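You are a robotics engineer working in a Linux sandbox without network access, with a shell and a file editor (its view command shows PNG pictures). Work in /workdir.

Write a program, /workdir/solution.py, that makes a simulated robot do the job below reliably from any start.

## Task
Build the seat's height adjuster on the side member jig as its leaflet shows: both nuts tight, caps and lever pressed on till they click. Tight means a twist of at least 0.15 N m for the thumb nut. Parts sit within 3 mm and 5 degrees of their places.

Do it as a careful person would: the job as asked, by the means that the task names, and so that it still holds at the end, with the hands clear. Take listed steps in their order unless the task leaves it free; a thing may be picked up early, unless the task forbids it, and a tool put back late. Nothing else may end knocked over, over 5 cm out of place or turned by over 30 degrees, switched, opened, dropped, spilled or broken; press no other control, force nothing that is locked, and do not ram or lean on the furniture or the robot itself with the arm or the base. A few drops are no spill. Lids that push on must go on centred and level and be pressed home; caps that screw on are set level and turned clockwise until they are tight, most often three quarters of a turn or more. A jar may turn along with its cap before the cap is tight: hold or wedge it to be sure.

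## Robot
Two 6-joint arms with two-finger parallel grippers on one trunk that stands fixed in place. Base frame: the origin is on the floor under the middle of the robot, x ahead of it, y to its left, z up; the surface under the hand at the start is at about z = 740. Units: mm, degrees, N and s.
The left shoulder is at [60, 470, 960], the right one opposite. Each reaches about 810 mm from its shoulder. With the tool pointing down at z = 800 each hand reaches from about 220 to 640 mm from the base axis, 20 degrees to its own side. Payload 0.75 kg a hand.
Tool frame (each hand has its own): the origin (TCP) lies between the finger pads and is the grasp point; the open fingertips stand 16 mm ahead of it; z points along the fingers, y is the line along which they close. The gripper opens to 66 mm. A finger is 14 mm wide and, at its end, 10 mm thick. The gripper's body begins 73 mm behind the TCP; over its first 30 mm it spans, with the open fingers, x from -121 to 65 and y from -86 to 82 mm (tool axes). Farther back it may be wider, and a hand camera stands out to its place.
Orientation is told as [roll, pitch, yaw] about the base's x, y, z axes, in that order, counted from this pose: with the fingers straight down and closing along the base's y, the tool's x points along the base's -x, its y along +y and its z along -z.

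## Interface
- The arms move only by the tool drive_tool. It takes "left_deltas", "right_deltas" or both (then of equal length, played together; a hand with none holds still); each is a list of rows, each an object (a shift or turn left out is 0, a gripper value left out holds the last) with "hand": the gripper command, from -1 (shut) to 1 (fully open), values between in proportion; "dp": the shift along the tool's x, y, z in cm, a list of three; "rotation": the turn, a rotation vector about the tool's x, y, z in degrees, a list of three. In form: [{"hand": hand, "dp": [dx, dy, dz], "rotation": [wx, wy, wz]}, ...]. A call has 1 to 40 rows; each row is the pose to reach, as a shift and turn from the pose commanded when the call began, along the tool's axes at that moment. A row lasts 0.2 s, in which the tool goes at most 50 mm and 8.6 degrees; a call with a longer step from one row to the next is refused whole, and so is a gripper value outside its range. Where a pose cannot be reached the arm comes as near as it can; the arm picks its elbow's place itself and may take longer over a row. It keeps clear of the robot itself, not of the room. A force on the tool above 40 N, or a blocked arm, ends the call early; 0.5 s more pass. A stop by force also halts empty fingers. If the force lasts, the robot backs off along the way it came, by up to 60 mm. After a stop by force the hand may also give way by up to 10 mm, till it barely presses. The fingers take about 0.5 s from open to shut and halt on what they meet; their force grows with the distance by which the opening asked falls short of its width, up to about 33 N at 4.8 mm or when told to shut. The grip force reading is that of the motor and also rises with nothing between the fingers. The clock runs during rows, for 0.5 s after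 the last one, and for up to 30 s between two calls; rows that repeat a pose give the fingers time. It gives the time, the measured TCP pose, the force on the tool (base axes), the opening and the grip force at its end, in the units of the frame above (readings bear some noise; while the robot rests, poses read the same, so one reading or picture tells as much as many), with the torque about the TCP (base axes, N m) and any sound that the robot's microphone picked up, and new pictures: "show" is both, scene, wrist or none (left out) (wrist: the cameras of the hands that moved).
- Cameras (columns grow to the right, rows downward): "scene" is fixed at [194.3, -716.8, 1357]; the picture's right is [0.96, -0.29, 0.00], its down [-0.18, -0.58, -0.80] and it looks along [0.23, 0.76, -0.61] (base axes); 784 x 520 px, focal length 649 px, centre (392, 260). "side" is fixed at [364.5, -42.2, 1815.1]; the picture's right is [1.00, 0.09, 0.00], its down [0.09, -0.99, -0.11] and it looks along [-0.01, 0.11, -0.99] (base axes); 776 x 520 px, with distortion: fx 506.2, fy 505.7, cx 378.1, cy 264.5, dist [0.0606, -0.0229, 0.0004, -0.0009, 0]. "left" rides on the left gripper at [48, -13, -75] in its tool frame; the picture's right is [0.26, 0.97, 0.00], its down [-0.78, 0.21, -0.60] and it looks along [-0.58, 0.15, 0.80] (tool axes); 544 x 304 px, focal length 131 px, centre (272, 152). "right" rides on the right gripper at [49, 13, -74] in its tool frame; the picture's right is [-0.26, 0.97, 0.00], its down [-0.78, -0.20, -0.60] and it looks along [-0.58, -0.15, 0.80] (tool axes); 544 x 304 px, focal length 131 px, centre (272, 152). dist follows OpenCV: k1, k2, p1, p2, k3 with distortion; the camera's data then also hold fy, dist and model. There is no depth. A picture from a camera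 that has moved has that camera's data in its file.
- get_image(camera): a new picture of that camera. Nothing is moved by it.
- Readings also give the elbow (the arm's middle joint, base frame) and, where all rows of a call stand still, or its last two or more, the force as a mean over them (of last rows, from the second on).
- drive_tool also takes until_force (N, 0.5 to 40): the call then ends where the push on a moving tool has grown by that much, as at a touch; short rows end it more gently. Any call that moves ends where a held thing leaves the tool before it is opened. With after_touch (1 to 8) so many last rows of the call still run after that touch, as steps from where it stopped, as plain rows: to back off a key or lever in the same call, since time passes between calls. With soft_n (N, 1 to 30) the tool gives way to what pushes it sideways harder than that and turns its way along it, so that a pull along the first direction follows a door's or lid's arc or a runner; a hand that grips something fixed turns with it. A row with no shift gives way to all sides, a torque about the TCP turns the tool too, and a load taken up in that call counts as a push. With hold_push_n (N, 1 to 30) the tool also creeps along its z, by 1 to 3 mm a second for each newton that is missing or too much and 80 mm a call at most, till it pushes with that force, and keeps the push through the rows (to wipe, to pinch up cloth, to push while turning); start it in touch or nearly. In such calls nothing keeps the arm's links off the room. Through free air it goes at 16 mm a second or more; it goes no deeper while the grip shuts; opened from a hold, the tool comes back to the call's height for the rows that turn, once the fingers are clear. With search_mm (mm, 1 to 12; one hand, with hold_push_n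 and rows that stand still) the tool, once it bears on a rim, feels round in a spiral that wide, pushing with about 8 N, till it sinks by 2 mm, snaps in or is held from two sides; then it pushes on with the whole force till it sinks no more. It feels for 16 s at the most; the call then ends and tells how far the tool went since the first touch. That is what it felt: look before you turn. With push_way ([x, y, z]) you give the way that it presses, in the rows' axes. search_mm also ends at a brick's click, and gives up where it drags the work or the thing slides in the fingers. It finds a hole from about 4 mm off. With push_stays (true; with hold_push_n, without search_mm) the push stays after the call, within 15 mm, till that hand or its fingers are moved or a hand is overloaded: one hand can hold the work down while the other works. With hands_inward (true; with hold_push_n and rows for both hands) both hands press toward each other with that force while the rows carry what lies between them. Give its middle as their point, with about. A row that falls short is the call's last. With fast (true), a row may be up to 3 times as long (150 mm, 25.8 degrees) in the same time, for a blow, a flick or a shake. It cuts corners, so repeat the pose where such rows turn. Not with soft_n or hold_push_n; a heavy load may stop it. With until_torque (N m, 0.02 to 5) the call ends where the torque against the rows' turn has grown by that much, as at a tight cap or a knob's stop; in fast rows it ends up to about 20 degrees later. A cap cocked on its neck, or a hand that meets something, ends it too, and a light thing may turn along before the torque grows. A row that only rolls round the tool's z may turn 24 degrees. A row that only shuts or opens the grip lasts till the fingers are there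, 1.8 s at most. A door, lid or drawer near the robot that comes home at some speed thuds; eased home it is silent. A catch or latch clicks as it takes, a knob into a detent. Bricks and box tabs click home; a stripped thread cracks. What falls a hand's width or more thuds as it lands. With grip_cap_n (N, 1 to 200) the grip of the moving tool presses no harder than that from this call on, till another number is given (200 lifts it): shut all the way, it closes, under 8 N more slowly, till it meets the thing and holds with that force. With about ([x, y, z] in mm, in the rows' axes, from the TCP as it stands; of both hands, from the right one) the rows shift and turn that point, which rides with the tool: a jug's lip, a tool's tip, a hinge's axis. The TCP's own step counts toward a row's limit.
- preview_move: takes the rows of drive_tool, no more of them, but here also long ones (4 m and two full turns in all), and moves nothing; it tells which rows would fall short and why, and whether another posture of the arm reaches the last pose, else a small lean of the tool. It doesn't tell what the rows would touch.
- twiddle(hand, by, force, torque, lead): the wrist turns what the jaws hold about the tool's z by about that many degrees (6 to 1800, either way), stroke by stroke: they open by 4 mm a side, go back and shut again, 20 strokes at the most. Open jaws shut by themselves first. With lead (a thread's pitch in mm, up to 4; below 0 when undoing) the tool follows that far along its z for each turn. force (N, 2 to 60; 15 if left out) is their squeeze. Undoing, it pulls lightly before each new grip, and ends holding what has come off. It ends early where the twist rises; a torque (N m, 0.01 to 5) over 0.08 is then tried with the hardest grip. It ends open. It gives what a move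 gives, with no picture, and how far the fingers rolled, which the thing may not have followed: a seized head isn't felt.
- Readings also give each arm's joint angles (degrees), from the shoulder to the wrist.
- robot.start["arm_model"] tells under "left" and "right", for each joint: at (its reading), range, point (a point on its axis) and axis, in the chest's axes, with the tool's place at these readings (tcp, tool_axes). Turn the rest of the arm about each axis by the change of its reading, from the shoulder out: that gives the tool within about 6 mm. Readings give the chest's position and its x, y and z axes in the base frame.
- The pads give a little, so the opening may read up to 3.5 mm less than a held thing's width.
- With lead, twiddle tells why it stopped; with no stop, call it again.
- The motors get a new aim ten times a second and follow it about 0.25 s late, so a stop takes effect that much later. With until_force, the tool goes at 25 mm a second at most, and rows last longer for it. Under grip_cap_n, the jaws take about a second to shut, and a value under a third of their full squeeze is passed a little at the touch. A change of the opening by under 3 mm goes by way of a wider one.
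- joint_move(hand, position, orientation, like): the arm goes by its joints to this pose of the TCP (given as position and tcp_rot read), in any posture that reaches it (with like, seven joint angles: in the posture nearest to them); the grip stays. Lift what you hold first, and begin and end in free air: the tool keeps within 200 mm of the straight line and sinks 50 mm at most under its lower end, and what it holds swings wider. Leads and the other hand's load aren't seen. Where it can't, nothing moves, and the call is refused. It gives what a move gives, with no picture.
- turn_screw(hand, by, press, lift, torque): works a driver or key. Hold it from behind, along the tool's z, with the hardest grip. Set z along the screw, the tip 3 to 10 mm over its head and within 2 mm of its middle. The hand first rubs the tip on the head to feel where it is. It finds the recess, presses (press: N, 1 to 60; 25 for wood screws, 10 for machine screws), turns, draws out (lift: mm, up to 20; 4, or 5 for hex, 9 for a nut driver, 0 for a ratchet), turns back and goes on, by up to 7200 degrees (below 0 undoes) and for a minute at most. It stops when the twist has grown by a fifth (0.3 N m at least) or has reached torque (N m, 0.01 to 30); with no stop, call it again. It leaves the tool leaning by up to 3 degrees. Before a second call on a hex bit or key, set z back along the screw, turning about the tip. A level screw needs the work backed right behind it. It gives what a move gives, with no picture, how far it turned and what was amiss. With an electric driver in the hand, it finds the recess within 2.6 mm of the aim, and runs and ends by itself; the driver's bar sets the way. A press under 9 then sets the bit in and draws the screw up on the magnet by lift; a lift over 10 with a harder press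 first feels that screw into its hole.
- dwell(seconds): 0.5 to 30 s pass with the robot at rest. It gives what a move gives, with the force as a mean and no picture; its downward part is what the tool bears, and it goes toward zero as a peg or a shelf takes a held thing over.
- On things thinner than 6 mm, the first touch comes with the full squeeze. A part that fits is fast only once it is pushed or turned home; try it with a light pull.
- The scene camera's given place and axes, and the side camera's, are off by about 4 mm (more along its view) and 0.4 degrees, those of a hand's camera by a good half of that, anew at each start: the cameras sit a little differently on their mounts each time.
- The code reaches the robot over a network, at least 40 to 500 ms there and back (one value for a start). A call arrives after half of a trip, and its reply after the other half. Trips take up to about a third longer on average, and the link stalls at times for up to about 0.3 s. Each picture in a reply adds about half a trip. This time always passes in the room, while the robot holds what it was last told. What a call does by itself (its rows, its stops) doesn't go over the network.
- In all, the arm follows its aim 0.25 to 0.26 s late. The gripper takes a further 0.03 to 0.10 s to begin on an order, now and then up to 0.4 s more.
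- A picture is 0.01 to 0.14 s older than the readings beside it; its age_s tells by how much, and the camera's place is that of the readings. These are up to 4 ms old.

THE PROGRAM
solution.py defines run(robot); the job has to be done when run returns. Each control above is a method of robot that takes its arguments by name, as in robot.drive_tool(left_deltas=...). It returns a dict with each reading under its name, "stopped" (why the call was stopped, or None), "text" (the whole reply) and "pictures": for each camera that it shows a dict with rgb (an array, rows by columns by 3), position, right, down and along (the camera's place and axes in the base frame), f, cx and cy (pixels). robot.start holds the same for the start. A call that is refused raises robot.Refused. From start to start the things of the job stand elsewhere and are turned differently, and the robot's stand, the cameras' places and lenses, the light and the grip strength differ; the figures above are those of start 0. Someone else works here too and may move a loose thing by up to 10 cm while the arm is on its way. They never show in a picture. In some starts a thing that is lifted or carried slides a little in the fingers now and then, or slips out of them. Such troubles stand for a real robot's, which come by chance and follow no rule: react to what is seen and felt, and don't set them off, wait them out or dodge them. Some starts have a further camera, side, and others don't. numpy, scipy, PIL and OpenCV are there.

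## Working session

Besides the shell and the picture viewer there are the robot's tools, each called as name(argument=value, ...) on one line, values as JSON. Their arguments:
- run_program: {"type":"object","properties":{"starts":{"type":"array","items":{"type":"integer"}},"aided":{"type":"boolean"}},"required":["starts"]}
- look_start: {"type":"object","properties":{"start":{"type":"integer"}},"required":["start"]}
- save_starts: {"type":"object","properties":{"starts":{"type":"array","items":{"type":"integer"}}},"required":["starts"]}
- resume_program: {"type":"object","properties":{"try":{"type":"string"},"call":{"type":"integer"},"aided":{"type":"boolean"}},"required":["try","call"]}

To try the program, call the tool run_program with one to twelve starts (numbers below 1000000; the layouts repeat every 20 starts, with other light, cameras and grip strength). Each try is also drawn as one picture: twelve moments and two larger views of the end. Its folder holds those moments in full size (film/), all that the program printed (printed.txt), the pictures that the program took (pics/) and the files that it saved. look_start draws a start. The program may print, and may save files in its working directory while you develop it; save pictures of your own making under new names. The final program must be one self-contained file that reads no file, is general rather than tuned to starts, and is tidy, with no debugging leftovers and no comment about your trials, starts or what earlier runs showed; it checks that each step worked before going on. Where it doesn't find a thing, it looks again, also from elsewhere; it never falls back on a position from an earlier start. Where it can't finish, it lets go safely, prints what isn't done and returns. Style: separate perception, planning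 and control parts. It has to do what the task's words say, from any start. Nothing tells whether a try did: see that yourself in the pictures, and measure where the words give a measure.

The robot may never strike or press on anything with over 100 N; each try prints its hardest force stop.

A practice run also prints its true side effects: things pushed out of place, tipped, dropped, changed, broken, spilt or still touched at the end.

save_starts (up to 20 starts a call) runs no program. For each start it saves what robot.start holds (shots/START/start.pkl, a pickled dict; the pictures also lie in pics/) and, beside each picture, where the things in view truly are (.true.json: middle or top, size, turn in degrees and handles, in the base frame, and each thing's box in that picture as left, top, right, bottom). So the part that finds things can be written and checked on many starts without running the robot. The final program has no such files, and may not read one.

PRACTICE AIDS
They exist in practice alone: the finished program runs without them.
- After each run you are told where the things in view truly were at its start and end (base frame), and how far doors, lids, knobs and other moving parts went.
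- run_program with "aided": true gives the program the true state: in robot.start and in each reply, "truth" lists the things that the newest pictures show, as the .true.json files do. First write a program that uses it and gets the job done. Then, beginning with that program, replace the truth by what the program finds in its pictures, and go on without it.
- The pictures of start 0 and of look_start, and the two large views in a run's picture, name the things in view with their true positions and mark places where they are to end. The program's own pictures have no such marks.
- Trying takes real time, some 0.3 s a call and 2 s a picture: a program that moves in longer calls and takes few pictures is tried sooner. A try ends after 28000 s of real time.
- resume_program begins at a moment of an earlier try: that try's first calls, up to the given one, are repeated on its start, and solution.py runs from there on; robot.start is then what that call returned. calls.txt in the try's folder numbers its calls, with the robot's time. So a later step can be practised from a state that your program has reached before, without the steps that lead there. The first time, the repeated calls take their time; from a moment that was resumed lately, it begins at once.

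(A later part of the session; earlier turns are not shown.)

View /workdir/v/b.png

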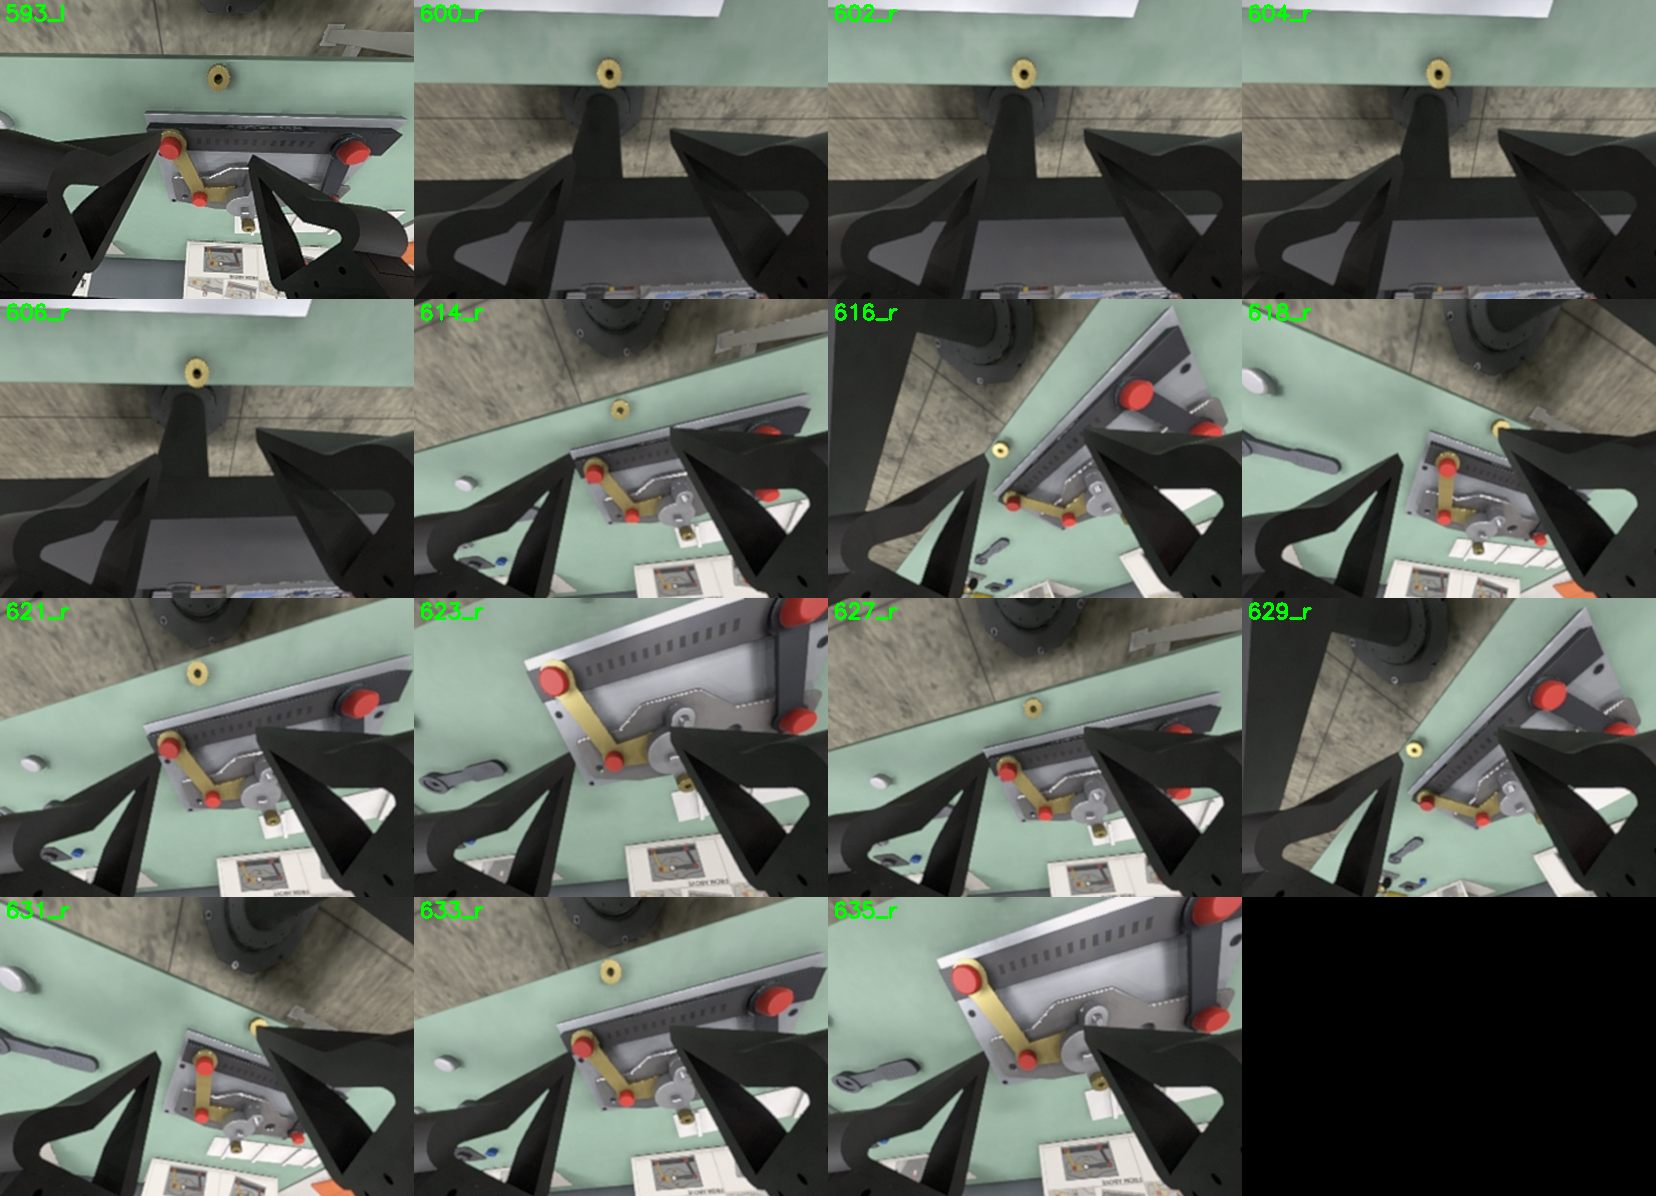

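View /workdir/v/a.png

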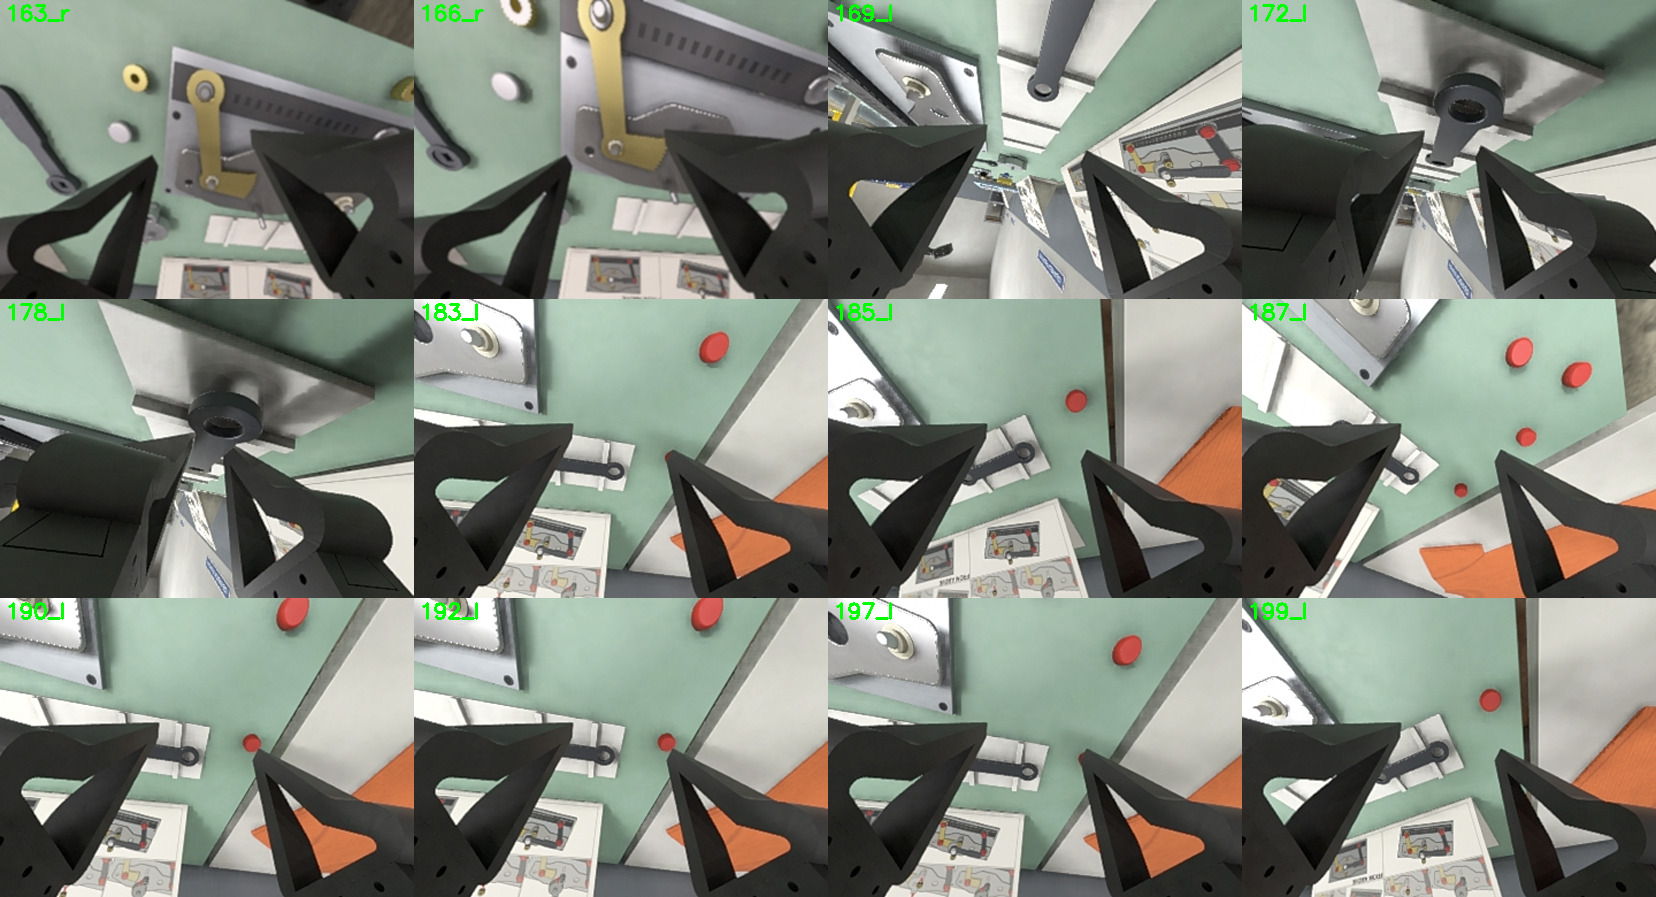

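```bash
cd /workdir && cat src/s3_find.py | tail -n 420; cat runs/054_start596/printed.txt; cat runs/054_start584/printed.txt
```

```text
# ======================================================================================
# Perception: finding things by colour
# ======================================================================================

class Plan:
    """A picture's colours as seen from straight above, true to scale at one height."""

    def __init__(self, view, height, area, cell):
        x0, x1, y0, y1 = area
        self.cell = cell
        x, y = np.meshgrid(np.arange(x0, x1, cell), np.arange(y0, y1, cell))
        self.places = np.dstack([x, y])
        points = np.dstack([x, y, 0 * x + height])
        rays = points - view.camera[:3, 3]
        self.slant = np.linalg.norm(rays[..., :2], axis=2) / -rays[..., 2]
        points = carry(inverse(view.camera), points)
        self.valid = view.shows(points)
        self.shade, self.red, self.blue = np.moveaxis(view.colours_at(view.pixels(points)), 2, 0)
        self.table = np.hypot(self.red, self.blue) < 0.09

    def stamp(self, outlines, yaw, radius):
        """A square mask with the turned outlines filled in."""
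        half = int(radius / self.cell)
        mask = np.zeros((2 * half + 1, 2 * half + 1), np.float32)
        for outline in outlines:
            cells = outline @ turn((0, 0, yaw))[:2, :2].T / self.cell + half
            cv2.fillPoly(mask, [np.round(cells * 16).astype(np.int32)], 1.0, shift=4)
        return mask

    def grown(self, mask, margin):
        size = 2 * round(margin / self.cell) + 1
        return cv2.dilate(mask, cv2.getStructuringElement(cv2.MORPH_ELLIPSE, (size, size)))

    def vote(self, evidence, stamp):
        """For each place of the stamp, the share of it that agrees less the share that does not."""
        signed = np.where(self.valid, 2 * evidence.astype(np.float32) - 1, 0).astype(np.float32)
        return cv2.filter2D(signed, -1, stamp / abs(stamp).sum(), borderType=cv2.BORDER_CONSTANT)


def jig_guesses(view):
    """Likely poses of the jig: a grey plate on the green table, with a dark rail."""
    plan = Plan(view, TABLE_Z + BASE_TOP, (220, 580, -420, 420), 3.0)
    guesses = []
    for yaw in np.arange(-9, 10, 3) * DEG:
        plate = plan.stamp([box(-88, 88, -148, 148)], yaw, 210)
        border = plan.stamp([box(-104, 104, -168, 168)], yaw, 210) - plate
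        rail = plan.stamp([box(-78, -54, -140, 140)], yaw, 210)
        score = (plan.vote(~plan.table, plate) + plan.vote(plan.table, border)
                 + 0.5 * plan.vote(plan.shade < -0.45, rail))
        best = np.unravel_index(score.argmax(), score.shape)
        guesses.append((score[best], level_pose(*plan.places[best], TABLE_Z, yaw)))
    return [guess for _, guess in sorted(guesses, key=lambda pair: -pair[0])]


def first_jig_fit(view, expected, covariance):
    """The best fit of the jig where the camera's place is only roughly known."""
    best = Fit(expected)
    for guess in jig_guesses(view)[:4]:
        for height in (0, -12, 12):
            first = inverse(view.camera) @ raised(guess, height)
            fit = view.fit(JIG, first, covariance, (12, 10, 8, 5, 3, 2, 1.5))
            if fit.agreement * fit.seen > best.agreement * best.seen:
                best = fit
            if best.agreement > 0.88 and best.seen > 350:
                return best
    return best


def part_guesses(view, kind, foot):
    """Poses at which a patch of a part's colour has its outline, each with a score up to 1."""
    shape, (x, y, _) = kind.shape, view.camera[:3, 3]
    area = (max(215, x - 330), min(720, x + 330), y - 330, y + 330)
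    plan = Plan(view, foot + kind.bulk, area, 3.0 if kind.period else 2.0)
    evidence, outlines = kind.colour(plan), [each - shape.middle for each in shape.outlines]
    yaws, scores = np.arange(0, kind.period or 0.1, 10 * DEG), []
    for yaw in yaws:
        body = plan.stamp(outlines, yaw, shape.radius + 14)
        border = plan.grown(body, 10) - plan.grown(body, 3)
        scores.append(plan.vote(evidence, body / body.sum() - border / border.sum()))
    around = plan.stamp([disc(0, 0, 36)], 0, 38) - plan.stamp([disc(0, 0, 22)], 0, 38)
    bare = plan.vote(plan.table, around)
    plausible = bare > -0.45 if foot == TABLE_Z else bare < 0.2 * (foot != TABLE_Z + kind.stored)
    score, guesses = np.max(scores, axis=0) * (plausible & (plan.slant < 1.8)), []
    while score.max() > 0.45 and len(guesses) < kind.count + 2:
        best = np.unravel_index(score.argmax(), score.shape)
        yaw = yaws[np.argmax([each[best] for each in scores])]
        at = level_pose(*plan.places[best], foot, yaw) @ level_pose(*-shape.middle, 0)
        guesses.append((score[best], at))
        score[np.linalg.norm(plan.places - plan.places[best], axis=2) < 20] = 0
    return guesses


def outline_guess(view, kind, foot):
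    """The level pose at which a part's rim best follows a view's edges, whatever its colour."""
    shape, (x, y, _) = kind.shape, view.camera[:3, 3]
    rim = np.median(shape.heights[shape.heights > 0])
    plan = Plan(view, foot + rim, (x - 200, x + 200, y - 200, y + 200), 2.0)
    slopes = sum((cv2.Sobel(layer, -1, 1, 0) + 1j * cv2.Sobel(layer, -1, 0, 1)) ** 2
                 for layer in (plan.shade, plan.red, plan.blue))
    edges = slopes / (abs(slopes) + 0.1) * (plan.valid & (plan.slant < 1.8))
    points = (shape.points[:, :2] - shape.middle) @ (1, 1j)
    normals, on_rim = shape.directions[:, :2] @ (1j, -1), shape.points[:, 2] > rim / 2
    half, best = int(shape.radius / plan.cell) + 3, (-np.inf, None)
    for yaw in np.arange(0, kind.period, 6 * DEG):
        stamp = np.zeros((2 * half + 1, 2 * half + 1), complex)
        cells = np.round(points[on_rim] * np.exp(1j * yaw) / plan.cell) + half + half * 1j
        rows, columns = cells.imag.astype(int), cells.real.astype(int)
        stamp[rows, columns] = (normals[on_rim] * np.exp(1j * yaw)) ** 2
        score = sum(cv2.filter2D(side(edges).astype(np.float32), -1, side(stamp).astype(np.float32),
                                 borderType=cv2.BORDER_CONSTANT) for side in (np.real, np.imag))
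        if score.max() > best[0]:
            best = score.max(), level_pose(*plan.places.reshape(-1, 2)[score.argmax()], foot, yaw)
    return best[1] @ level_pose(*-shape.middle, 0)


@dataclass(eq=False)
class Part:
    """A part as last seen: its pose, the weight of the evidence, and the pose's covariance."""
    kind: Kind
    pose: np.ndarray
    weight: float = 1.0
    doubt: np.ndarray = field(default_factory=lambda: np.zeros((6, 6)))
    agreement: float = 0.0      # of its edges with the last view of it

    @property
    def middle(self):
        return carry(self.pose, np.r_[self.kind.shape.middle, 0])

    def loosen(self, shift, angle):
        """Allows for its having moved by so many mm and degrees."""
        turning = np.ones(3) * angle * (1, 1, 1 if self.kind.period else 0.001)
        self.doubt = self.doubt + spread(shift, turning)

    def turn_by(self, step):
        """Moves it by a pose that is given in its own frame."""
        into = adjoint(inverse(step))
        self.pose, self.doubt = self.pose @ step, into @ self.doubt @ into.T

    def overlaps(self, other):
        return np.linalg.norm(self.middle - other.middle) < 18 or any(
            b.kind.shape.height_at(carry(inverse(b.pose) @ a.pose, a.kind.shape.points)).mean() > 1
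            for a, b in ((self, other), (other, self)))

    def fit(self, view, others, reaches=(4, 3, 2, 1.5)):
        """What a view makes of it: the edges' agreement, the share in sight, pose and doubt.

        Its apparent size tells little of its distance, so that is allowed to err.
        """
        shape, into = self.kind.shape, inverse(view.camera)
        at, others = into @ self.pose, [(other, into @ place) for other, place in others]
        sight = np.r_[at[:3, 3] @ at[:3, :3], 0, 0, 0] * (0.003 + 0.12 / shape.radius)
        total = self.doubt + np.outer(sight, sight)
        picture = view.brass if self.kind is LYING_NUT else view
        fit = picture.fit(shape, at, total, reaches, others)
        share = self.doubt @ np.linalg.inv(total)
        gained = total - np.linalg.inv(np.linalg.inv(total) + fit.information)
        return (fit.agreement, fit.seen / shape.showing,
                twisted(self.pose, share @ twist_between(at, fit.pose)),
                self.doubt - share @ gained @ share.T)

    def coloured(self, view):
        """The share of its outline's inside that has its colour in a view."""
        x, y, z = self.middle
        plan = Plan(view, z + self.kind.bulk, (x - 80, x + 80, y - 80, y + 80), 2.0)
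        local = (plan.places - self.pose[:2, 3]) @ self.pose[:2, :2]
        inside = plan.valid & (self.kind.shape.height_at(local) > 0)
        return (self.kind.colour(plan) & inside).sum() / max(1, inside.sum())

    def shows_bore(self, view):
        """Whether the middle of its top face is darker than a ring round that."""
        shape = self.kind.shape
        rings = [np.insert(np.vstack([disc(0, 0, inner), disc(0, 0, outer)]), 2, shape.length, 1)
                 for inner, outer in ((1, 2.5), (5.6, 6.6))]
        points = carry(inverse(view.camera) @ self.pose @ shape.stance, rings)
        bore, face = view.colours_at(view.pixels(points)) @ (1, 1, 0)
        return np.percentile(face, 10) - np.percentile(bore, 90) > 0.06


def detect(view, kind, foot, others):
    """The parts of a kind that stand at one height."""
    found, eye = [], view.camera[:3, 3]
    for score, guess in part_guesses(view, kind, foot):
        part = Part(kind, guess)
        part.loosen((4, 4, 0.6), (0.1, 0.1, 5))
        agreement, in_sight, part.pose, _ = part.fit(view, others)
        part.weight = score * agreement ** 2 * min(1, 250 / np.linalg.norm(part.middle - eye))
        if part.weight > 0.2 and in_sight > 0.35:
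            found.append(part)
    return found


class Scene:
    """What lies where: the loose parts, the mounted ones, and where bare table was seen."""
    AREA, CELL = (180, 800, -720, 600), 2.0

    def __init__(self, calibration):
        self.calibration = calibration
        self.loose, self.mounted = [], []
        x0, x1, y0, y1 = self.AREA
        self.places = np.dstack(np.meshgrid(np.arange(x0, x1, self.CELL),
                                            np.arange(y0, y1, self.CELL)))
        self.table = np.zeros(self.places.shape[:2], bool)
        self.pad = self.table.copy()

    def things(self, without=None):
        parts = [part for part in self.loose + self.mounted if part is not without]
        return [(JIG, self.calibration.jig)] + [(part.kind.shape, part.pose) for part in parts]

    def loose_of(self, kind):
        return [part for part in self.loose if part.kind.name == kind.name]

    def local(self, at):
        """The map's cells in the frame of a level pose."""
        return (self.places - at[:2, 3]) @ at[:2, :2]

    def track(self, part, view, reaches=(4, 3, 2, 1.5)):
        """Refines a part's pose; tells whether the view shows it there."""
        part.loosen(0.3, 0.1)
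        part.agreement, in_sight, at, doubt = part.fit(view, self.things(part), reaches)
        faint = part.kind in FAINT and part.agreement > 0.3 and part.coloured(view) > 0.85
        if (faint or part.agreement > 0.45) and in_sight > 0.12:
            part.pose, part.doubt = at, doubt
            return True
        return False

    def best_fit(self, kind, guesses, view, shift, angle, favour=0.0, reaches=(4, 3, 2, 1.5)):
        """The part that fits a view best near one of these poses; the first may be favoured."""
        parts = [Part(kind, guess) for guess in guesses]
        for part in parts:
            part.loosen(shift, angle)
            agreement, in_sight, part.pose, part.doubt = part.fit(view, self.things(), reaches)
            part.agreement = agreement * (in_sight > 0.12)
        return max(parts, key=lambda part: part.agreement + favour * (part is parts[0]))

    def support(self, part, views, reaches):
        """Fits a part to several views in turn; tells how much of its outline they bear out."""
        agreements, shares = [], []
        for view in views:
            part.loosen(0.5, 0.3)
            agreement, in_sight, at, doubt = part.fit(view, self.things(), reaches)
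            if agreement > 0.45 and in_sight > 0.12:
                part.pose, part.doubt = at, doubt
            agreements.append(agreement)
            shares.append(in_sight)
        sunk = carry(part.pose, part.kind.shape.points)[:, 2].min() < TABLE_Z - 8
        part.agreement = 0.0 if sunk else np.dot(agreements, shares) / max(sum(shares), 0.6)
        return (part.agreement - 0.4) * sum(shares)

    def locate(self, kind, views):
        """Finds a large part by several views together: it may lie askew on or against things."""
        middle, candidates = pose(np.r_[kind.shape.middle, 0]), self.loose_of(kind)
        self.loose = [part for part in self.loose if part not in candidates]
        slopes = [middle @ pose(axes=turn((x * DEG, y * DEG, 0))) @ inverse(middle)
                  for x, y in product((0, -22, 22), (0, -14, 14))]
        for view, foot in product(views, TABLE_Z + np.array([0, 13, MEMBER_TOP, 50])):
            by_colour = [guess for _, guess in part_guesses(view, kind, foot)[:1]]
            for guess in by_colour + [outline_guess(view, kind, foot)]:
                parts = [Part(kind, guess @ slope) for slope in slopes]
                for part in parts:
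                    part.loosen(5, 8)
                merits = [self.support(part, [view], (10, 8, 6, 4, 3, 2, 1.5)) for part in parts]
                candidates += [parts[index] for index in np.argsort(merits)[-2:]]
        for reaches, count in (((8, 5, 3, 2, 1.5), 5), ((4, 3, 2, 1.5), 3), ((3, 2, 1.5), 1)):
            for part in candidates:
                part.loosen(1.5, 2)
            merits = [self.support(part, views, reaches) for part in candidates]
            candidates = [candidates[index] for index in np.argsort(merits)[-count:]]
        for part in candidates:
            note('   located', kind.name, len(views), part.agreement, part.middle, part.pose[2, :2] / DEG)
            if part.agreement > 0.68:
                part.weight = 1.0
                self.admit(part)

    def each_posture(self, kinds, at, view):
        """For each of these postures of a small part, how it fits a view best about a pose."""
        def score(part):
            if part.kind.bored is None:
                return part.agreement
            return part.agreement + (0.2 if part.shows_bore(view) == part.kind.bored else -0.4)

        scores = {}
        for kind in kinds:
            part = max((self.best_fit(kind, [at @ spin], view, (3, 3, 0.4), (0.1, 0.1, 10))
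                        for spin in NUT.spins[::2 if kind.period else 24]), key=score)
            scores[part] = score(part)
        note('   postures', *scores.values())
        return scores

    def refit(self, part, view, postures):
        """Takes a loose part's pose afresh from a view; gives it, or None if it isn't there."""
        self.loose.remove(part)
        part.loosen((2, 2, 0.3), (0.1, 0.1, 2))
        if part.kind.large:     # its size tells its height
            part.loosen((0, 0, 1.2), (0.6, 0.6, 0))
        there = self.track(part, view)
        top = carry(inverse(view.camera) @ part.pose, [(0, 0, part.kind.shape.top)])
        if part.kind in postures and part.pose[2, 3] < TABLE_Z + PIN_TOP and view.shows(top)[0]:
            scores = self.each_posture(postures[part.kind], part.pose, view)
            favour = 0.15 if part.kind in POSTURES[BUSH] else 0.04
            best = max(scores, key=lambda each: scores[each] + favour * (each.kind is part.kind))
            tells_more = best.kind is not part.kind or best.kind.period or not there
            if best.agreement > 0.48 and tells_more:
                part, there = best, True
        if not there or part.kind.large and part.weight < 1 and part.agreement < 0.7:
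            return None
        self.loose.append(part)
        return part

    def jig_as_seen(self, view, *held):
        """The jig's pose for the arm in the posture of this view."""
        into = inverse(view.camera)
        others = self.things()[1:] + [(part.kind.shape, part.pose) for part in held]
        expected, covariance = self.calibration.expect(view.side, view.joints)
        fit = view.fit(JIG, expected, 4 * covariance,
                       others=[(shape, into @ at) for shape, at in others])
        note('   jig', fit.seen, fit.agreement, (view.camera @ fit.pose - self.calibration.jig)[:3, 3])
        return view.camera @ fit.pose if fit.agreement > 0.6 else self.calibration.jig

    def review(self, part, view):
        """Doubts a part whose edges a near view lacks; forgets it if its colour is gone too."""
        ray = part.middle - view.camera[:3, 3]
        if np.linalg.norm(ray) > 340 or np.hypot(*ray[:2]) > -1.2 * ray[2]:
            return
        probe = Part(part.kind, part.pose)
        probe.loosen((2.5, 2.5, 0.6), (0.1, 0.1, 2))
        agreement, in_sight, _, _ = probe.fit(view, self.things(part))
        if in_sight > 0.5 and agreement < 0.45:
            part.weight = min(part.weight, 0.15)
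            note('   review', part.kind.name, agreement, part.coloured(view))
            if part.coloured(view) < 0.5:
                self.loose.remove(part)

    def update(self, view):
        """Takes in all that a view shows of the table."""
        plan = Plan(view, TABLE_Z, self.AREA, self.CELL)
        table = (plan.valid & plan.table & (plan.slant < 2.2)).astype(np.uint8)
        self.table |= cv2.morphologyEx(table, cv2.MORPH_OPEN, np.ones((3, 3))) > 0
        for part in list(self.loose):
            self.review(part, view)
        jig = [(JIG, self.calibration.jig)]
        for kind in KINDS:
            for height in {0, kind.stored}:
                for part in detect(view, kind, TABLE_Z + height, jig):
                    if not JIG.height_at(carry(inverse(self.calibration.jig), part.middle)):
                        self.admit(part)

    def comb(self, kind, views):
        """Finds small parts by several views together: they may have toppled, or lie on the jig."""
        levels = TABLE_Z + np.array([0, BASE_TOP, MEMBER_TOP, LINK_TOP, RATCHET_TOP])
        for view, foot in product(views, levels):
            for _, guess in part_guesses(view, kind, foot):
                part = Part(kind, guess)
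                if (np.linalg.norm(guess[:3, 3] - view.camera[:3, 3]) > 260
                        or abs(self.level_under(part) - foot) > 3
                        or any(np.linalg.norm((other.pose - guess)[:2, 3]) < 14
                               for other in self.mounted if other.kind is kind)):
                    continue
                parts = self.each_posture(POSTURES.get(kind, [kind]), guess, view)
                part = max(parts, key=lambda each: self.support(each, views, (3, 2, 1.5)))
                part.weight, part.pose[2, 3] = 0.5 * part.agreement, foot
                note('   combed', part.kind.righted is not None, part.middle, *[each.agreement for each in parts], part.coloured(view))
                if part.agreement > (0.62 if kind is CAP else 0.7):
                    self.admit(part)

    def level_under(self, part):
        """How high the known things stand under a part."""
        points = (carry(part.pose, part.kind.shape.points) * 2 + part.middle) / 3
        tops = [np.where(own > 0, own + at[2, 3], TABLE_Z) for shape, at in self.things()
                for own in [shape.height_at(carry(inverse(at), points))]]
        return np.percentile(np.max(tops, axis=0), 70)

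    def admit(self, new):
        """Keeps the best supported parts that can lie side by side."""
        rivals = [part for part in self.loose if part.overlaps(new)]
        if any(part.weight >= new.weight for part in rivals):
            return
        self.loose = [part for part in self.loose if part not in rivals] + [new]
        alike = self.loose_of(new.kind)
        mounted = sum(part.kind.name == new.kind.name for part in self.mounted)
        if len(alike) + mounted > new.kind.count:
            self.loose.remove(min(alike, key=lambda part: part.weight))

    def vacate(self, part):
        """Notes what a part leaves behind when it is lifted: bare table, or its pad."""
        self.loose.remove(part)
        self.table, self.pad = self.ground([part])

    def ground(self, parts):
        """The cells of the table and of the links' pad, with those under these parts."""
        table, pad = self.table.copy(), self.pad.copy()
        for part in parts:
            local, height = self.local(part.pose), part.pose[2, 3] - TABLE_Z
            if height < 5:
                under = (part.kind.shape.height_at(local) > 0).astype(np.uint8)
                table |= cv2.dilate(under, np.ones((7, 7))) > 0
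            elif part.kind.stored and height < part.kind.stored + 5:
                pad |= (abs(local) < (105, 68)).all(2)
        return table, pad
toothed link: the right arm was stopped: stopped in row 24 (right hand): the held thing left the tool; the commanded pose is now the measured one
nut on the near stud: something has come in the way of the thumb nut
nut on the near stud: something has come in the way of the thumb nut
nut on the near stud: no grasp takes the nut on the near stud to its place
nut on the near stud: no grasp takes the nut on the near stud to its place
nut on the near stud: no grasp takes the nut on the near stud to its place
nut on the near stud: no grasp takes the nut on the near stud to its place
nut on the near stud: no grasp takes the nut on the near stud to its place
nut on the near stud: no grasp takes the nut on the near stud to its place
nut on the near stud: no grasp takes the nut on the near stud to its place
nut on the near stud: no grasp takes the nut on the near stud to its place
nut on the near stud: no grasp takes the nut on the near stud to its place
nut on the near stud: no grasp takes the nut on the near stud to its place
The work was broken off: the nut on the near stud was given up
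Not done: nut on the near stud, lever, hub cap
front link: the front link is not where it was
front link: no grasp takes the front link to its place
front link: no grasp takes the front link to its place
front link: no grasp takes the front link to its place
front link: no grasp takes the front link to its place
front link: no grasp takes the front link to its place
front link: no grasp takes the front link to its place
front link: no grasp takes the front link to its place
front link: no grasp takes the front link to its place
front link: no grasp takes the front link to its place
front link: no grasp takes the front link to its place
The work was broken off: the front link was given up
Not done: front link, cap on the rear pivot, cap on the front pivot, cap on the rear rail pin, cap on the front rail pin, ratchet unit, nut on the far stud, nut on the near stud, lever, hub cap
```

```bash
cd /workdir && cat src/s6_survey.py; sed -n 1,260p src/s7_hand.py
```

```text
# ======================================================================================
# Skills: looking round, picking and placing, fitting
# ======================================================================================

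class Surveyor:
    """Takes the hand cameras round to calibrate the arms and to find the parts."""
    LOOKOUTS = ((420, 70, 950), (380, -30, 970), (400, 170, 970), (440, 20, 1000))
    JIG_VIEWS = ((10, 60, 900, -20, 0), (-30, -20, 870, -75, 0), (-10, 40, 860, -50, 20),
                 (20, 60, 850, 50, 0))
    TABLE_VIEWS = ((330, 90, 930, 0), (330, 300, 930, 0), (530, 300, 940, 0), (520, 110, 930, 12))

    def __init__(self, rig, scene):
        self.rig, self.scene, self.calibration = rig, scene, rig.calibration

    def fit_jig(self, view, reaches):
        expected, covariance = self.calibration.expect(view.side, view.joints)
        into = inverse(self.calibration.place_camera(view))
        others = [(shape, into @ at) for shape, at in self.scene.things()[1:]]
        return view.fit(JIG, expected, covariance, reaches, others)

    def sight_jig(self, view, anywhere=False):
        """Adds what a view shows of the jig to the calibration; it may be sought all over."""
        fit = self.fit_jig(view, (8, 6, 4, 3, 2, 1.5))
        if anywhere and fit.agreement < 0.8:
            other = first_jig_fit(view, *self.calibration.expect(view.side, view.joints))
            if other.seen > 300 and other.agreement > fit.agreement:
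                fit = other
        note('   sight', fit.seen, fit.agreement)
        if fit.agreement > 0.7 and fit.seen > 100:
            self.calibration.add(view.side, view.joints, fit)
            self.calibration.place_camera(view)

    def sight_fingers(self, view):
        expected, covariance = self.calibration.expect(view.side)
        fingers = Fingers(view.gap)
        fits = [view.fit(fingers, expected, covariance, (6, 4, 3, 2, 1.5),
                         first=twisted(expected, np.array([x, y, 0, 0, 0, 0.0])))
                for x in (0, -3, 3) for y in (0, -3, 3)]
        fit = max(fits, key=lambda each: each.agreement)
        if fit.agreement > 0.8:
            self.calibration.add(view.side, None, fit)
        return fit.agreement > 0.8

    def calibrate(self, arm):
        """Finds the jig with one arm and looks at it from several sides, until the views agree."""
        for x, y, z in self.LOOKOUTS:
            arm.move(hand_pose(x, y * arm.sign, z, 15 * DEG * arm.sign), gap=66)
            lookout = arm.look()
            rough = first_jig_fit(lookout, *self.calibration.expect(arm.side, lookout.joints))
            if rough.agreement < 0.6:
                continue
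            views, (jig_x, jig_y, _) = [], (lookout.camera @ rough.pose)[:3, 3]
            for x, y, z, yaw, tilt in self.JIG_VIEWS:
                arm.move(hand_pose(jig_x + x, jig_y + y * arm.sign, z,
                                   yaw * DEG * arm.sign, tilt * DEG))
                views.append(arm.look())
                self.sight_jig(views[-1], anywhere=True)
            views.insert(0, lookout)
            fits = [(view.joints, self.fit_jig(view, (6, 4, 3, 2, 1.5))) for view in views]
            agreeing = [(joints, fit) for joints, fit in fits if fit.agreement > 0.68]
            note('calibrated', arm.side, rough.seen, rough.agreement, *[fit.agreement for _, fit in fits])
            self.calibration.forget(arm.side)
            for joints, fit in agreeing:
                self.calibration.add(arm.side, joints, fit)
            if len(agreeing) >= len(views) - 1 and sum(map(self.sight_fingers, views[:3])):
                return views
            self.calibration.forget(arm.side)
        raise Trouble(f"the jig was not made out with the {arm.side} hand's camera")

    def scan(self, arm, shift=(0, 0), yaw=0.0):
        """Looks over the arm's half of the table."""
        views, jig_y = [], self.calibration.jig[1, 3]
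        for x, y, z, tilt in self.TABLE_VIEWS:
            arm.move(hand_pose(x + shift[0], jig_y + (y + shift[1]) * arm.sign, z,
                               yaw * arm.sign, tilt * DEG), gap=66)
            views.append(arm.look())
            if abs(y) < 200:
                self.sight_jig(views[-1])
        return views

    def search(self, kind, near, misled):
        """Looks for one more part of a kind: round a place first, then all over the table.

        Single views will do for a small part, unless they have misled before.
        """
        scene, views = self.scene, []
        known, look_harder = len(scene.loose_of(kind)), scene.locate if kind.large else scene.comb
        sides = sorted(SIDES, key=lambda side: np.linalg.norm(
            self.rig.arms[side].kinematics.shoulder - near))

        def found():
            return len(scene.loose_of(kind)) > known

        for x, y, yaw in ((-60, 0, 0), (-40, 70, -35), (-40, -70, 35), (40, 0, 0), (110, 0, 0)):
            arm = self.rig.use(sides[0])
            tool = hand_pose(np.clip(near[0] + x, 290, 560), near[1] + y, 870, yaw * DEG)
            arm.move(arm.aloft(arm.tool), tool, gap=66)
            views.append(arm.look())
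            if kind.large or not misled:
                scene.update(views[-1])
            for part, view in product(scene.loose_of(kind), views[:-1]):
                if part in scene.loose and not kind.large:
                    scene.review(part, view)
            if len(views) > 1 and found() and not kind.large:
                return
        look_harder(kind, views)
        for (x, y, yaw), side in product(((0, 0, 0), (-40, 90, 40), (30, -60, -30)), sides):
            if not found():
                views = self.scan(self.rig.use(side), (x, y), yaw * DEG)
                for view in views:
                    scene.update(view)
            if not found():
                look_harder(kind, views)
        if not found():
            raise Hopeless(f"a {kind.name} is missing")

    def survey(self):
        views = []
        for side in SIDES:
            arm = self.rig.use(side)
            views += self.calibrate(arm) + self.scan(arm)
        for view in views:
            self.calibration.place_camera(view)
            self.scene.update(view)


@dataclass
class Load:
    """A part in a hand; `held` is its pose in the tool's frame."""
    arm: Arm
    part: Part
    leg: Leg
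    held: np.ndarray
    pushed: bool = False    # against something, so that it may have slid up between the fingers

    @property
    def pose(self):
        return self.arm.tool @ self.held

    def height_over(self, goal):
        return self.pose[2, 3] - goal[2, 3]

    def tool_for(self, goal, height=0.0):
        return raised(goal, height) @ inverse(self.held)


class Handler:
    """Picks parts up and sets them down, watching them with the hand's camera."""
    SLIDES = [pose(PINCH + (x, 0, z), turn((0, angle * DEG, 0))) @ pose(-PINCH)
              for x in (0, -4, 4) for z in (0, -4, 4, 8) for angle in (0, -7, 7, -14, 14, -22, 22)]

    def __init__(self, rig, scene):
        self.rig, self.scene, self.load = rig, scene, None

    def find(self, part, view):
        """Takes in a view from above; gives the part as it is known then."""
        self.scene.update(view)
        near = [each for each in self.scene.loose_of(part.kind)
                if np.linalg.norm((each.pose - part.pose)[:3, 3]) < 8]
        if not near:
            raise Trouble(f"the {part.kind.name} is not where it was")
        return self.recognise(near[0], view, part.kind, part.pose, FROM_ABOVE)

    def recognise(self, part, view, kind, before, postures):
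        """Refits a part, and makes sure that it lies the way for which its grasp was planned."""
        if (part := self.scene.refit(part, view, postures)) is None:
            raise Trouble(f"the {kind.name} is not where it was")
        turned = wrapped(yaw_of(part.pose) - yaw_of(before))
        if kind.period:
            part.turn_by(level_pose(0, 0, 0, -kind.period * round(turned / kind.period)))
        ahead, _, upright = (part.pose * before)[:3, :3].sum(0)
        if part.kind is not kind or (kind.period and (ahead < 0.95 or upright < 0.994)):
            raise Trouble(f"the {kind.name} does not lie as it seemed to")
        return part

    def confirm(self, part, view):
        if not self.scene.track(part, view):
            self.scene.loose.remove(part)
            raise Trouble(f"the {part.kind.name} is not where it was")

    @staticmethod
    def opening_for(part, leg, terrain):
        """The widest opening for which there is room round a part."""
        for play, rise in ((Planner.PICK_PLAY, 1.5), (Planner.PLACE_PLAY, 3)):
            opening = min(66, leg.width + play)
            if np.isfinite(terrain.crowding(raised(part.pose @ leg.picking, rise), opening - 2)):
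                return opening
        raise Trouble(f"something has come in the way of the {part.kind.name}")

    def pick(self, part, leg):
        """Grips a part."""
        arm, hand = self.rig.use(leg.side), leg.picking
        tool = part.pose @ hand
        overhead = pose(-30 * unit(tool[:3, 0] * (1, 1, 0))) @ tool
        arm.move(arm.aloft(arm.tool), arm.aloft(overhead), gap=66)
        part = self.find(part, arm.look())
        terrain = Terrain(self.scene, part)
        opening = self.opening_for(part, leg, terrain)
        askew = part.kind is NUT and part.agreement < 0.8 and terrain.props_up(part)
        hover = raised(part.pose @ hand, part.kind.shape.top - carry(hand, PINCH)[2] + 8)
        arm.move(arm.aloft(hover), raised(hover, 12), hover, gap=opening)
        if part.kind in FROM_ASLANT:
            part = self.recognise(part, arm.look(), part.kind, part.pose, FROM_ASLANT)
        else:
            self.confirm(part, arm.look())
        tool = part.pose @ hand
        arm.approach(raised(tool, 4.5 * (part.kind is BUSH)), [PINCH], 1.5, 1.1)
        if part.kind is BUSH:       # half shut, the fingertips find their depth on its flange
            note('bush at', (carry(arm.tool, PINCH) - carry(tool, PINCH)))
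            arm.open(leg.width + 4.5)
            note('half shut', (carry(arm.tool, PINCH) - carry(tool, PINCH)), arm.gap)
            arm.lower(max(0.5, (arm.tool - tool)[2, 3] + 1.2))
            note('flange', (carry(arm.tool, PINCH) - carry(part.pose @ hand, PINCH)), arm.gap, arm.force)
        arm.grip(arm.FIRM if part.kind.period else arm.GENTLE)
        if arm.gap > leg.width + 1:
            arm.grip()
        if abs(arm.gap + 1.2 - leg.width) > 3.5:
            raise Trouble(f"the fingers missed the {part.kind.name}")
        closing = arm.tool[:3, 1]
        miss = (carry(arm.tool, PINCH) - carry(part.pose @ hand, PINCH)) @ closing
        part.pose = pose(miss * closing * (1, 1, 0)) @ part.pose
        leg.origin = part.pose
        part.turn_by(hand @ inverse(leg.placing))
        part.loosen((0.6, 0.6, 0.2), 1.5)
        self.confirm(part, arm.look())
        self.scene.vacate(part)
        self.load = Load(arm, part, leg, inverse(arm.tool) @ part.pose)
        if askew:
            raise Trouble(f"the {part.kind.name} seems to lie askew")
        return self.load

    def watch(self, load):
        """Sees how a part lies in the hand, where it may have slid; gives the view."""
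        view, part, before = load.arm.look(), load.part, load.part.agreement
        part.pose = load.pose
        part.loosen(0.3, 1.5)
        if not self.scene.track(part, view) or part.agreement < before - 0.15:
            highest = np.inf if load.pushed else load.pose[2, 3] + 1.5
            guesses = [load.arm.tool @ slide @ load.held for slide in self.SLIDES]
            best = self.scene.best_fit(part.kind, [at for at in guesses if at[2, 3] < highest],
                                       view, 1.5, 3)
            note('SLID?', before, part.agreement, best.agreement, twist_between(load.pose, best.pose) / (1, 1, 1, DEG, DEG, DEG))
            if best.agreement > max(part.agreement + 0.12, 0.5) and best.pose[2, 3] < highest:
                part.pose, part.doubt, part.agreement = best.pose, best.doubt, best.agreement
            elif part.agreement < 0.35:
                raise Trouble(f"the {part.kind.name} is not seen in the hand")
        load.held = inverse(load.arm.tool) @ part.pose
        return view

    def carry_over(self, load, hover):
        """Takes the load to a pose of the tool, no higher than is needed."""
        arm, kind = load.arm, load.part.kind
        underside = carry(load.held, kind.shape.points * (1, 1, 0) - (0, 0, kind.sag))
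        points = np.vstack([underside, *hand_points(arm.gap)])
        way = arm.way_to(raised(hover, 8))
        corners = Terrain(self.scene).route(way, points, arm.kinematics.hand)
        note('route', *[np.round(carry(each, PINCH) - (0, 0, TABLE_Z)) for each in corners])
        gently = min(10, arm.joints[2] / (7 * DEG))     # at a stretch, friction reads as a push
        arm.move(corners[0], *corners, hover, pace=gently if kind.sag else 26)

    def let_go(self, load):
        load.arm.open(min(66, load.leg.width + Planner.PLACE_PLAY))
        self.load = None

    @staticmethod
    def withdraw(arm, part):
        arm.move(raised(arm.tool, part.kind.shape.top + 12), pace=15)

    def leave(self, load):
        """Lets go of the load at its resting place, and notes that it lies there."""
        leg = load.leg
        place, kind = load.pose @ inverse(leg.tip), leg.becomes or load.part.kind
        self.let_go(load)
        yaw = yaw_of(place) if kind.period else 0.0
        part = Part(kind, level_pose(*place[:2, 3], leg.rest[2, 3], yaw))
        part.loosen((2, 2, 0.6), (0.1, 0.1, 3))
        self.scene.loose.append(part)
        self.withdraw(load.arm, part)

    def slide(self, load):
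        """Draws the load along its support, taking no more than the weight off it."""
        load.arm.move(load.tool_for(load.leg.rest, 1), pace=6)
        note('slid', twist_between(load.leg.rest, load.pose) / (1, 1, 1, DEG, DEG, DEG), load.arm.force)
        self.leave(load)

    def put_down(self, load):
        """Sets the load on its resting place, or lets go just above if the fingers reach lower."""
        arm, leg = load.arm, load.leg
        goal = leg.rest @ leg.spin @ leg.tip
        tips = carry(load.tool_for(goal), hand_points(arm.gap)[0])[:, 2].min()
        goal = raised(goal, max(0, leg.rest[2, 3] + 1 - tips))
        self.carry_over(load, load.tool_for(goal, 12))
        with suppress(Trouble):
            self.watch(load)
        arm.move(load.tool_for(goal, 3), pace=8)
        arm.lower(load.height_over(goal) + 1)
        self.leave(load)

    def free_hand(self, seat):
        """Empties and lifts the hand after trouble: a part stays on its seat, or is put down."""
        arm, load, self.load = self.rig.active, self.load, None
        if (load and arm.holding and not load.leg.sliding
                and not seat.takes(load.pose, self.rig.calibration.jig, play=9)):
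            Planner(self.scene, load.part).nearest_rest(load.leg, arm.tool)
            self.put_down(load)
            return
        if arm.opening < arm.gap + 5:
            arm.open(min(66, arm.gap + 9))
        arm.move(raised(arm.tool, 25), arm.aloft(raised(arm.tool, 25)), pace=15)


class Fitter:
    """Mounts a part on one seat, and checks that it sits right and holds."""
    LEAD, STROKE, TIGHT, STEEPEST = 1.25, 150 * DEG, 0.21, 17 * DEG
    FEELERS = ((0, 0), (0, 0), (1.1, 0), (-1.1, 0), (0, 1.1), (0, -1.1), (0, 0), (2, 0), (-2, 0))

    def __init__(self, handler, seat):
        self.handler, self.rig, self.scene, self.seat = handler, handler.rig, handler.scene, seat
        self.rig.clicked, self.tight, self.turn_left = False, False, None
        self.stroke, self.visited = self.STROKE, False
        self.place = self.rig.calibration.jig @ seat.pose

    @property
    def fast(self):
        return self.rig.clicked if self.seat.pressed else self.tight or self.seat.kind is not NUT

    def holds(self, at):
        return self.seat.takes(at, self.rig.calibration.jig)

    # ---- with the part in the hand

    def line_up(self, load, height, tolerance, aside=(0, 0)):
        """Brings the load's holes just over their pins, or a little aside; gives the goal seen."""
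        self.place = self.scene.jig_as_seen(self.handler.watch(load), load.part) @ self.seat.pose
        spin, period = yaw_of(inverse(self.place) @ load.pose), self.seat.kind.period
        goal = self.place @ level_pose(0, 0, 0, period * round(spin / period) if period else spin)
        note('miss', twist_between(goal, load.pose) / (1, 1, 1, DEG, DEG, DEG), 'held', load.held[:3, 3])
        tool = load.tool_for(goal, height + 2.5)
        load.arm.approach(pose(tool[:3, :2] @ aside * (1, 1, 0)) @ tool,
                          carry(load.held, self.seat.kind.holes), tolerance, 1.8)
        note('entry', (load.pose - goal)[:3, 3])
        return goal

    def sink(self, load, goal, height, enough):
        """Lowers the load toward a height over its goal; tells whether it got low enough."""
        for _ in range(2):
            if load.height_over(goal) > enough and not self.rig.clicked:
                load.arm.lower(load.height_over(goal) - height)
                load.pushed = True
        return self.rig.clicked or load.height_over(goal) <= enough

    def thread(self, load):
        """Lowers a part over its pins until it rests; feels round for them if it lands on top."""
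        arm, seat, jammed = load.arm, self.seat, False
        entered = max(seat.entry - 2.5, (seat.entry + seat.rest) / 2)
        if not self.holds(load.pose):
            self.handler.carry_over(load, load.tool_for(self.place @ load.leg.spin, seat.clear + 9))
            if seat.clear > seat.entry:
                self.line_up(load, seat.clear, 1.5)
        if not seat.kind.period:
            arm.grip()
        for aside in self.FEELERS:
            goal = self.line_up(load, seat.entry, 0.65, aside)
            on = self.sink(load, goal, max(seat.entry - 6, seat.rest - 1.5), entered)
            note('in', (load.pose - goal)[:3, 3], arm.force)
            if on and self.holds(load.pose):
                self.sink(load, goal, seat.rest - 1.5, seat.rest + 1.2)
                note('down', (load.pose - goal)[:3, 3], arm.force, self.rig.clicked)
                if self.rig.clicked or not seat.pressed:
                    return
                if seat.kind.large:     # it tips in the fingers if its hub has stayed on top
                    self.handler.watch(load)
                    note('watched', twist_between(goal, load.pose) / (1, 1, 1, DEG, DEG, DEG))
                height = load.height_over(goal)
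                if height < seat.rest + 4 and self.holds(load.pose) or jammed and height < entered:
                    return
                jammed = True
            arm.move(raised(arm.tool, seat.entry + 6 - load.height_over(goal)), pace=7)
        arm.move(raised(arm.tool, seat.clear - seat.entry + 5), pace=7)
        raise Trouble(f"the {seat.name} would not go on")

    def press(self, arm, *forces):
        """Presses down harder and harder, until there is a click."""
        for force in forces:
```

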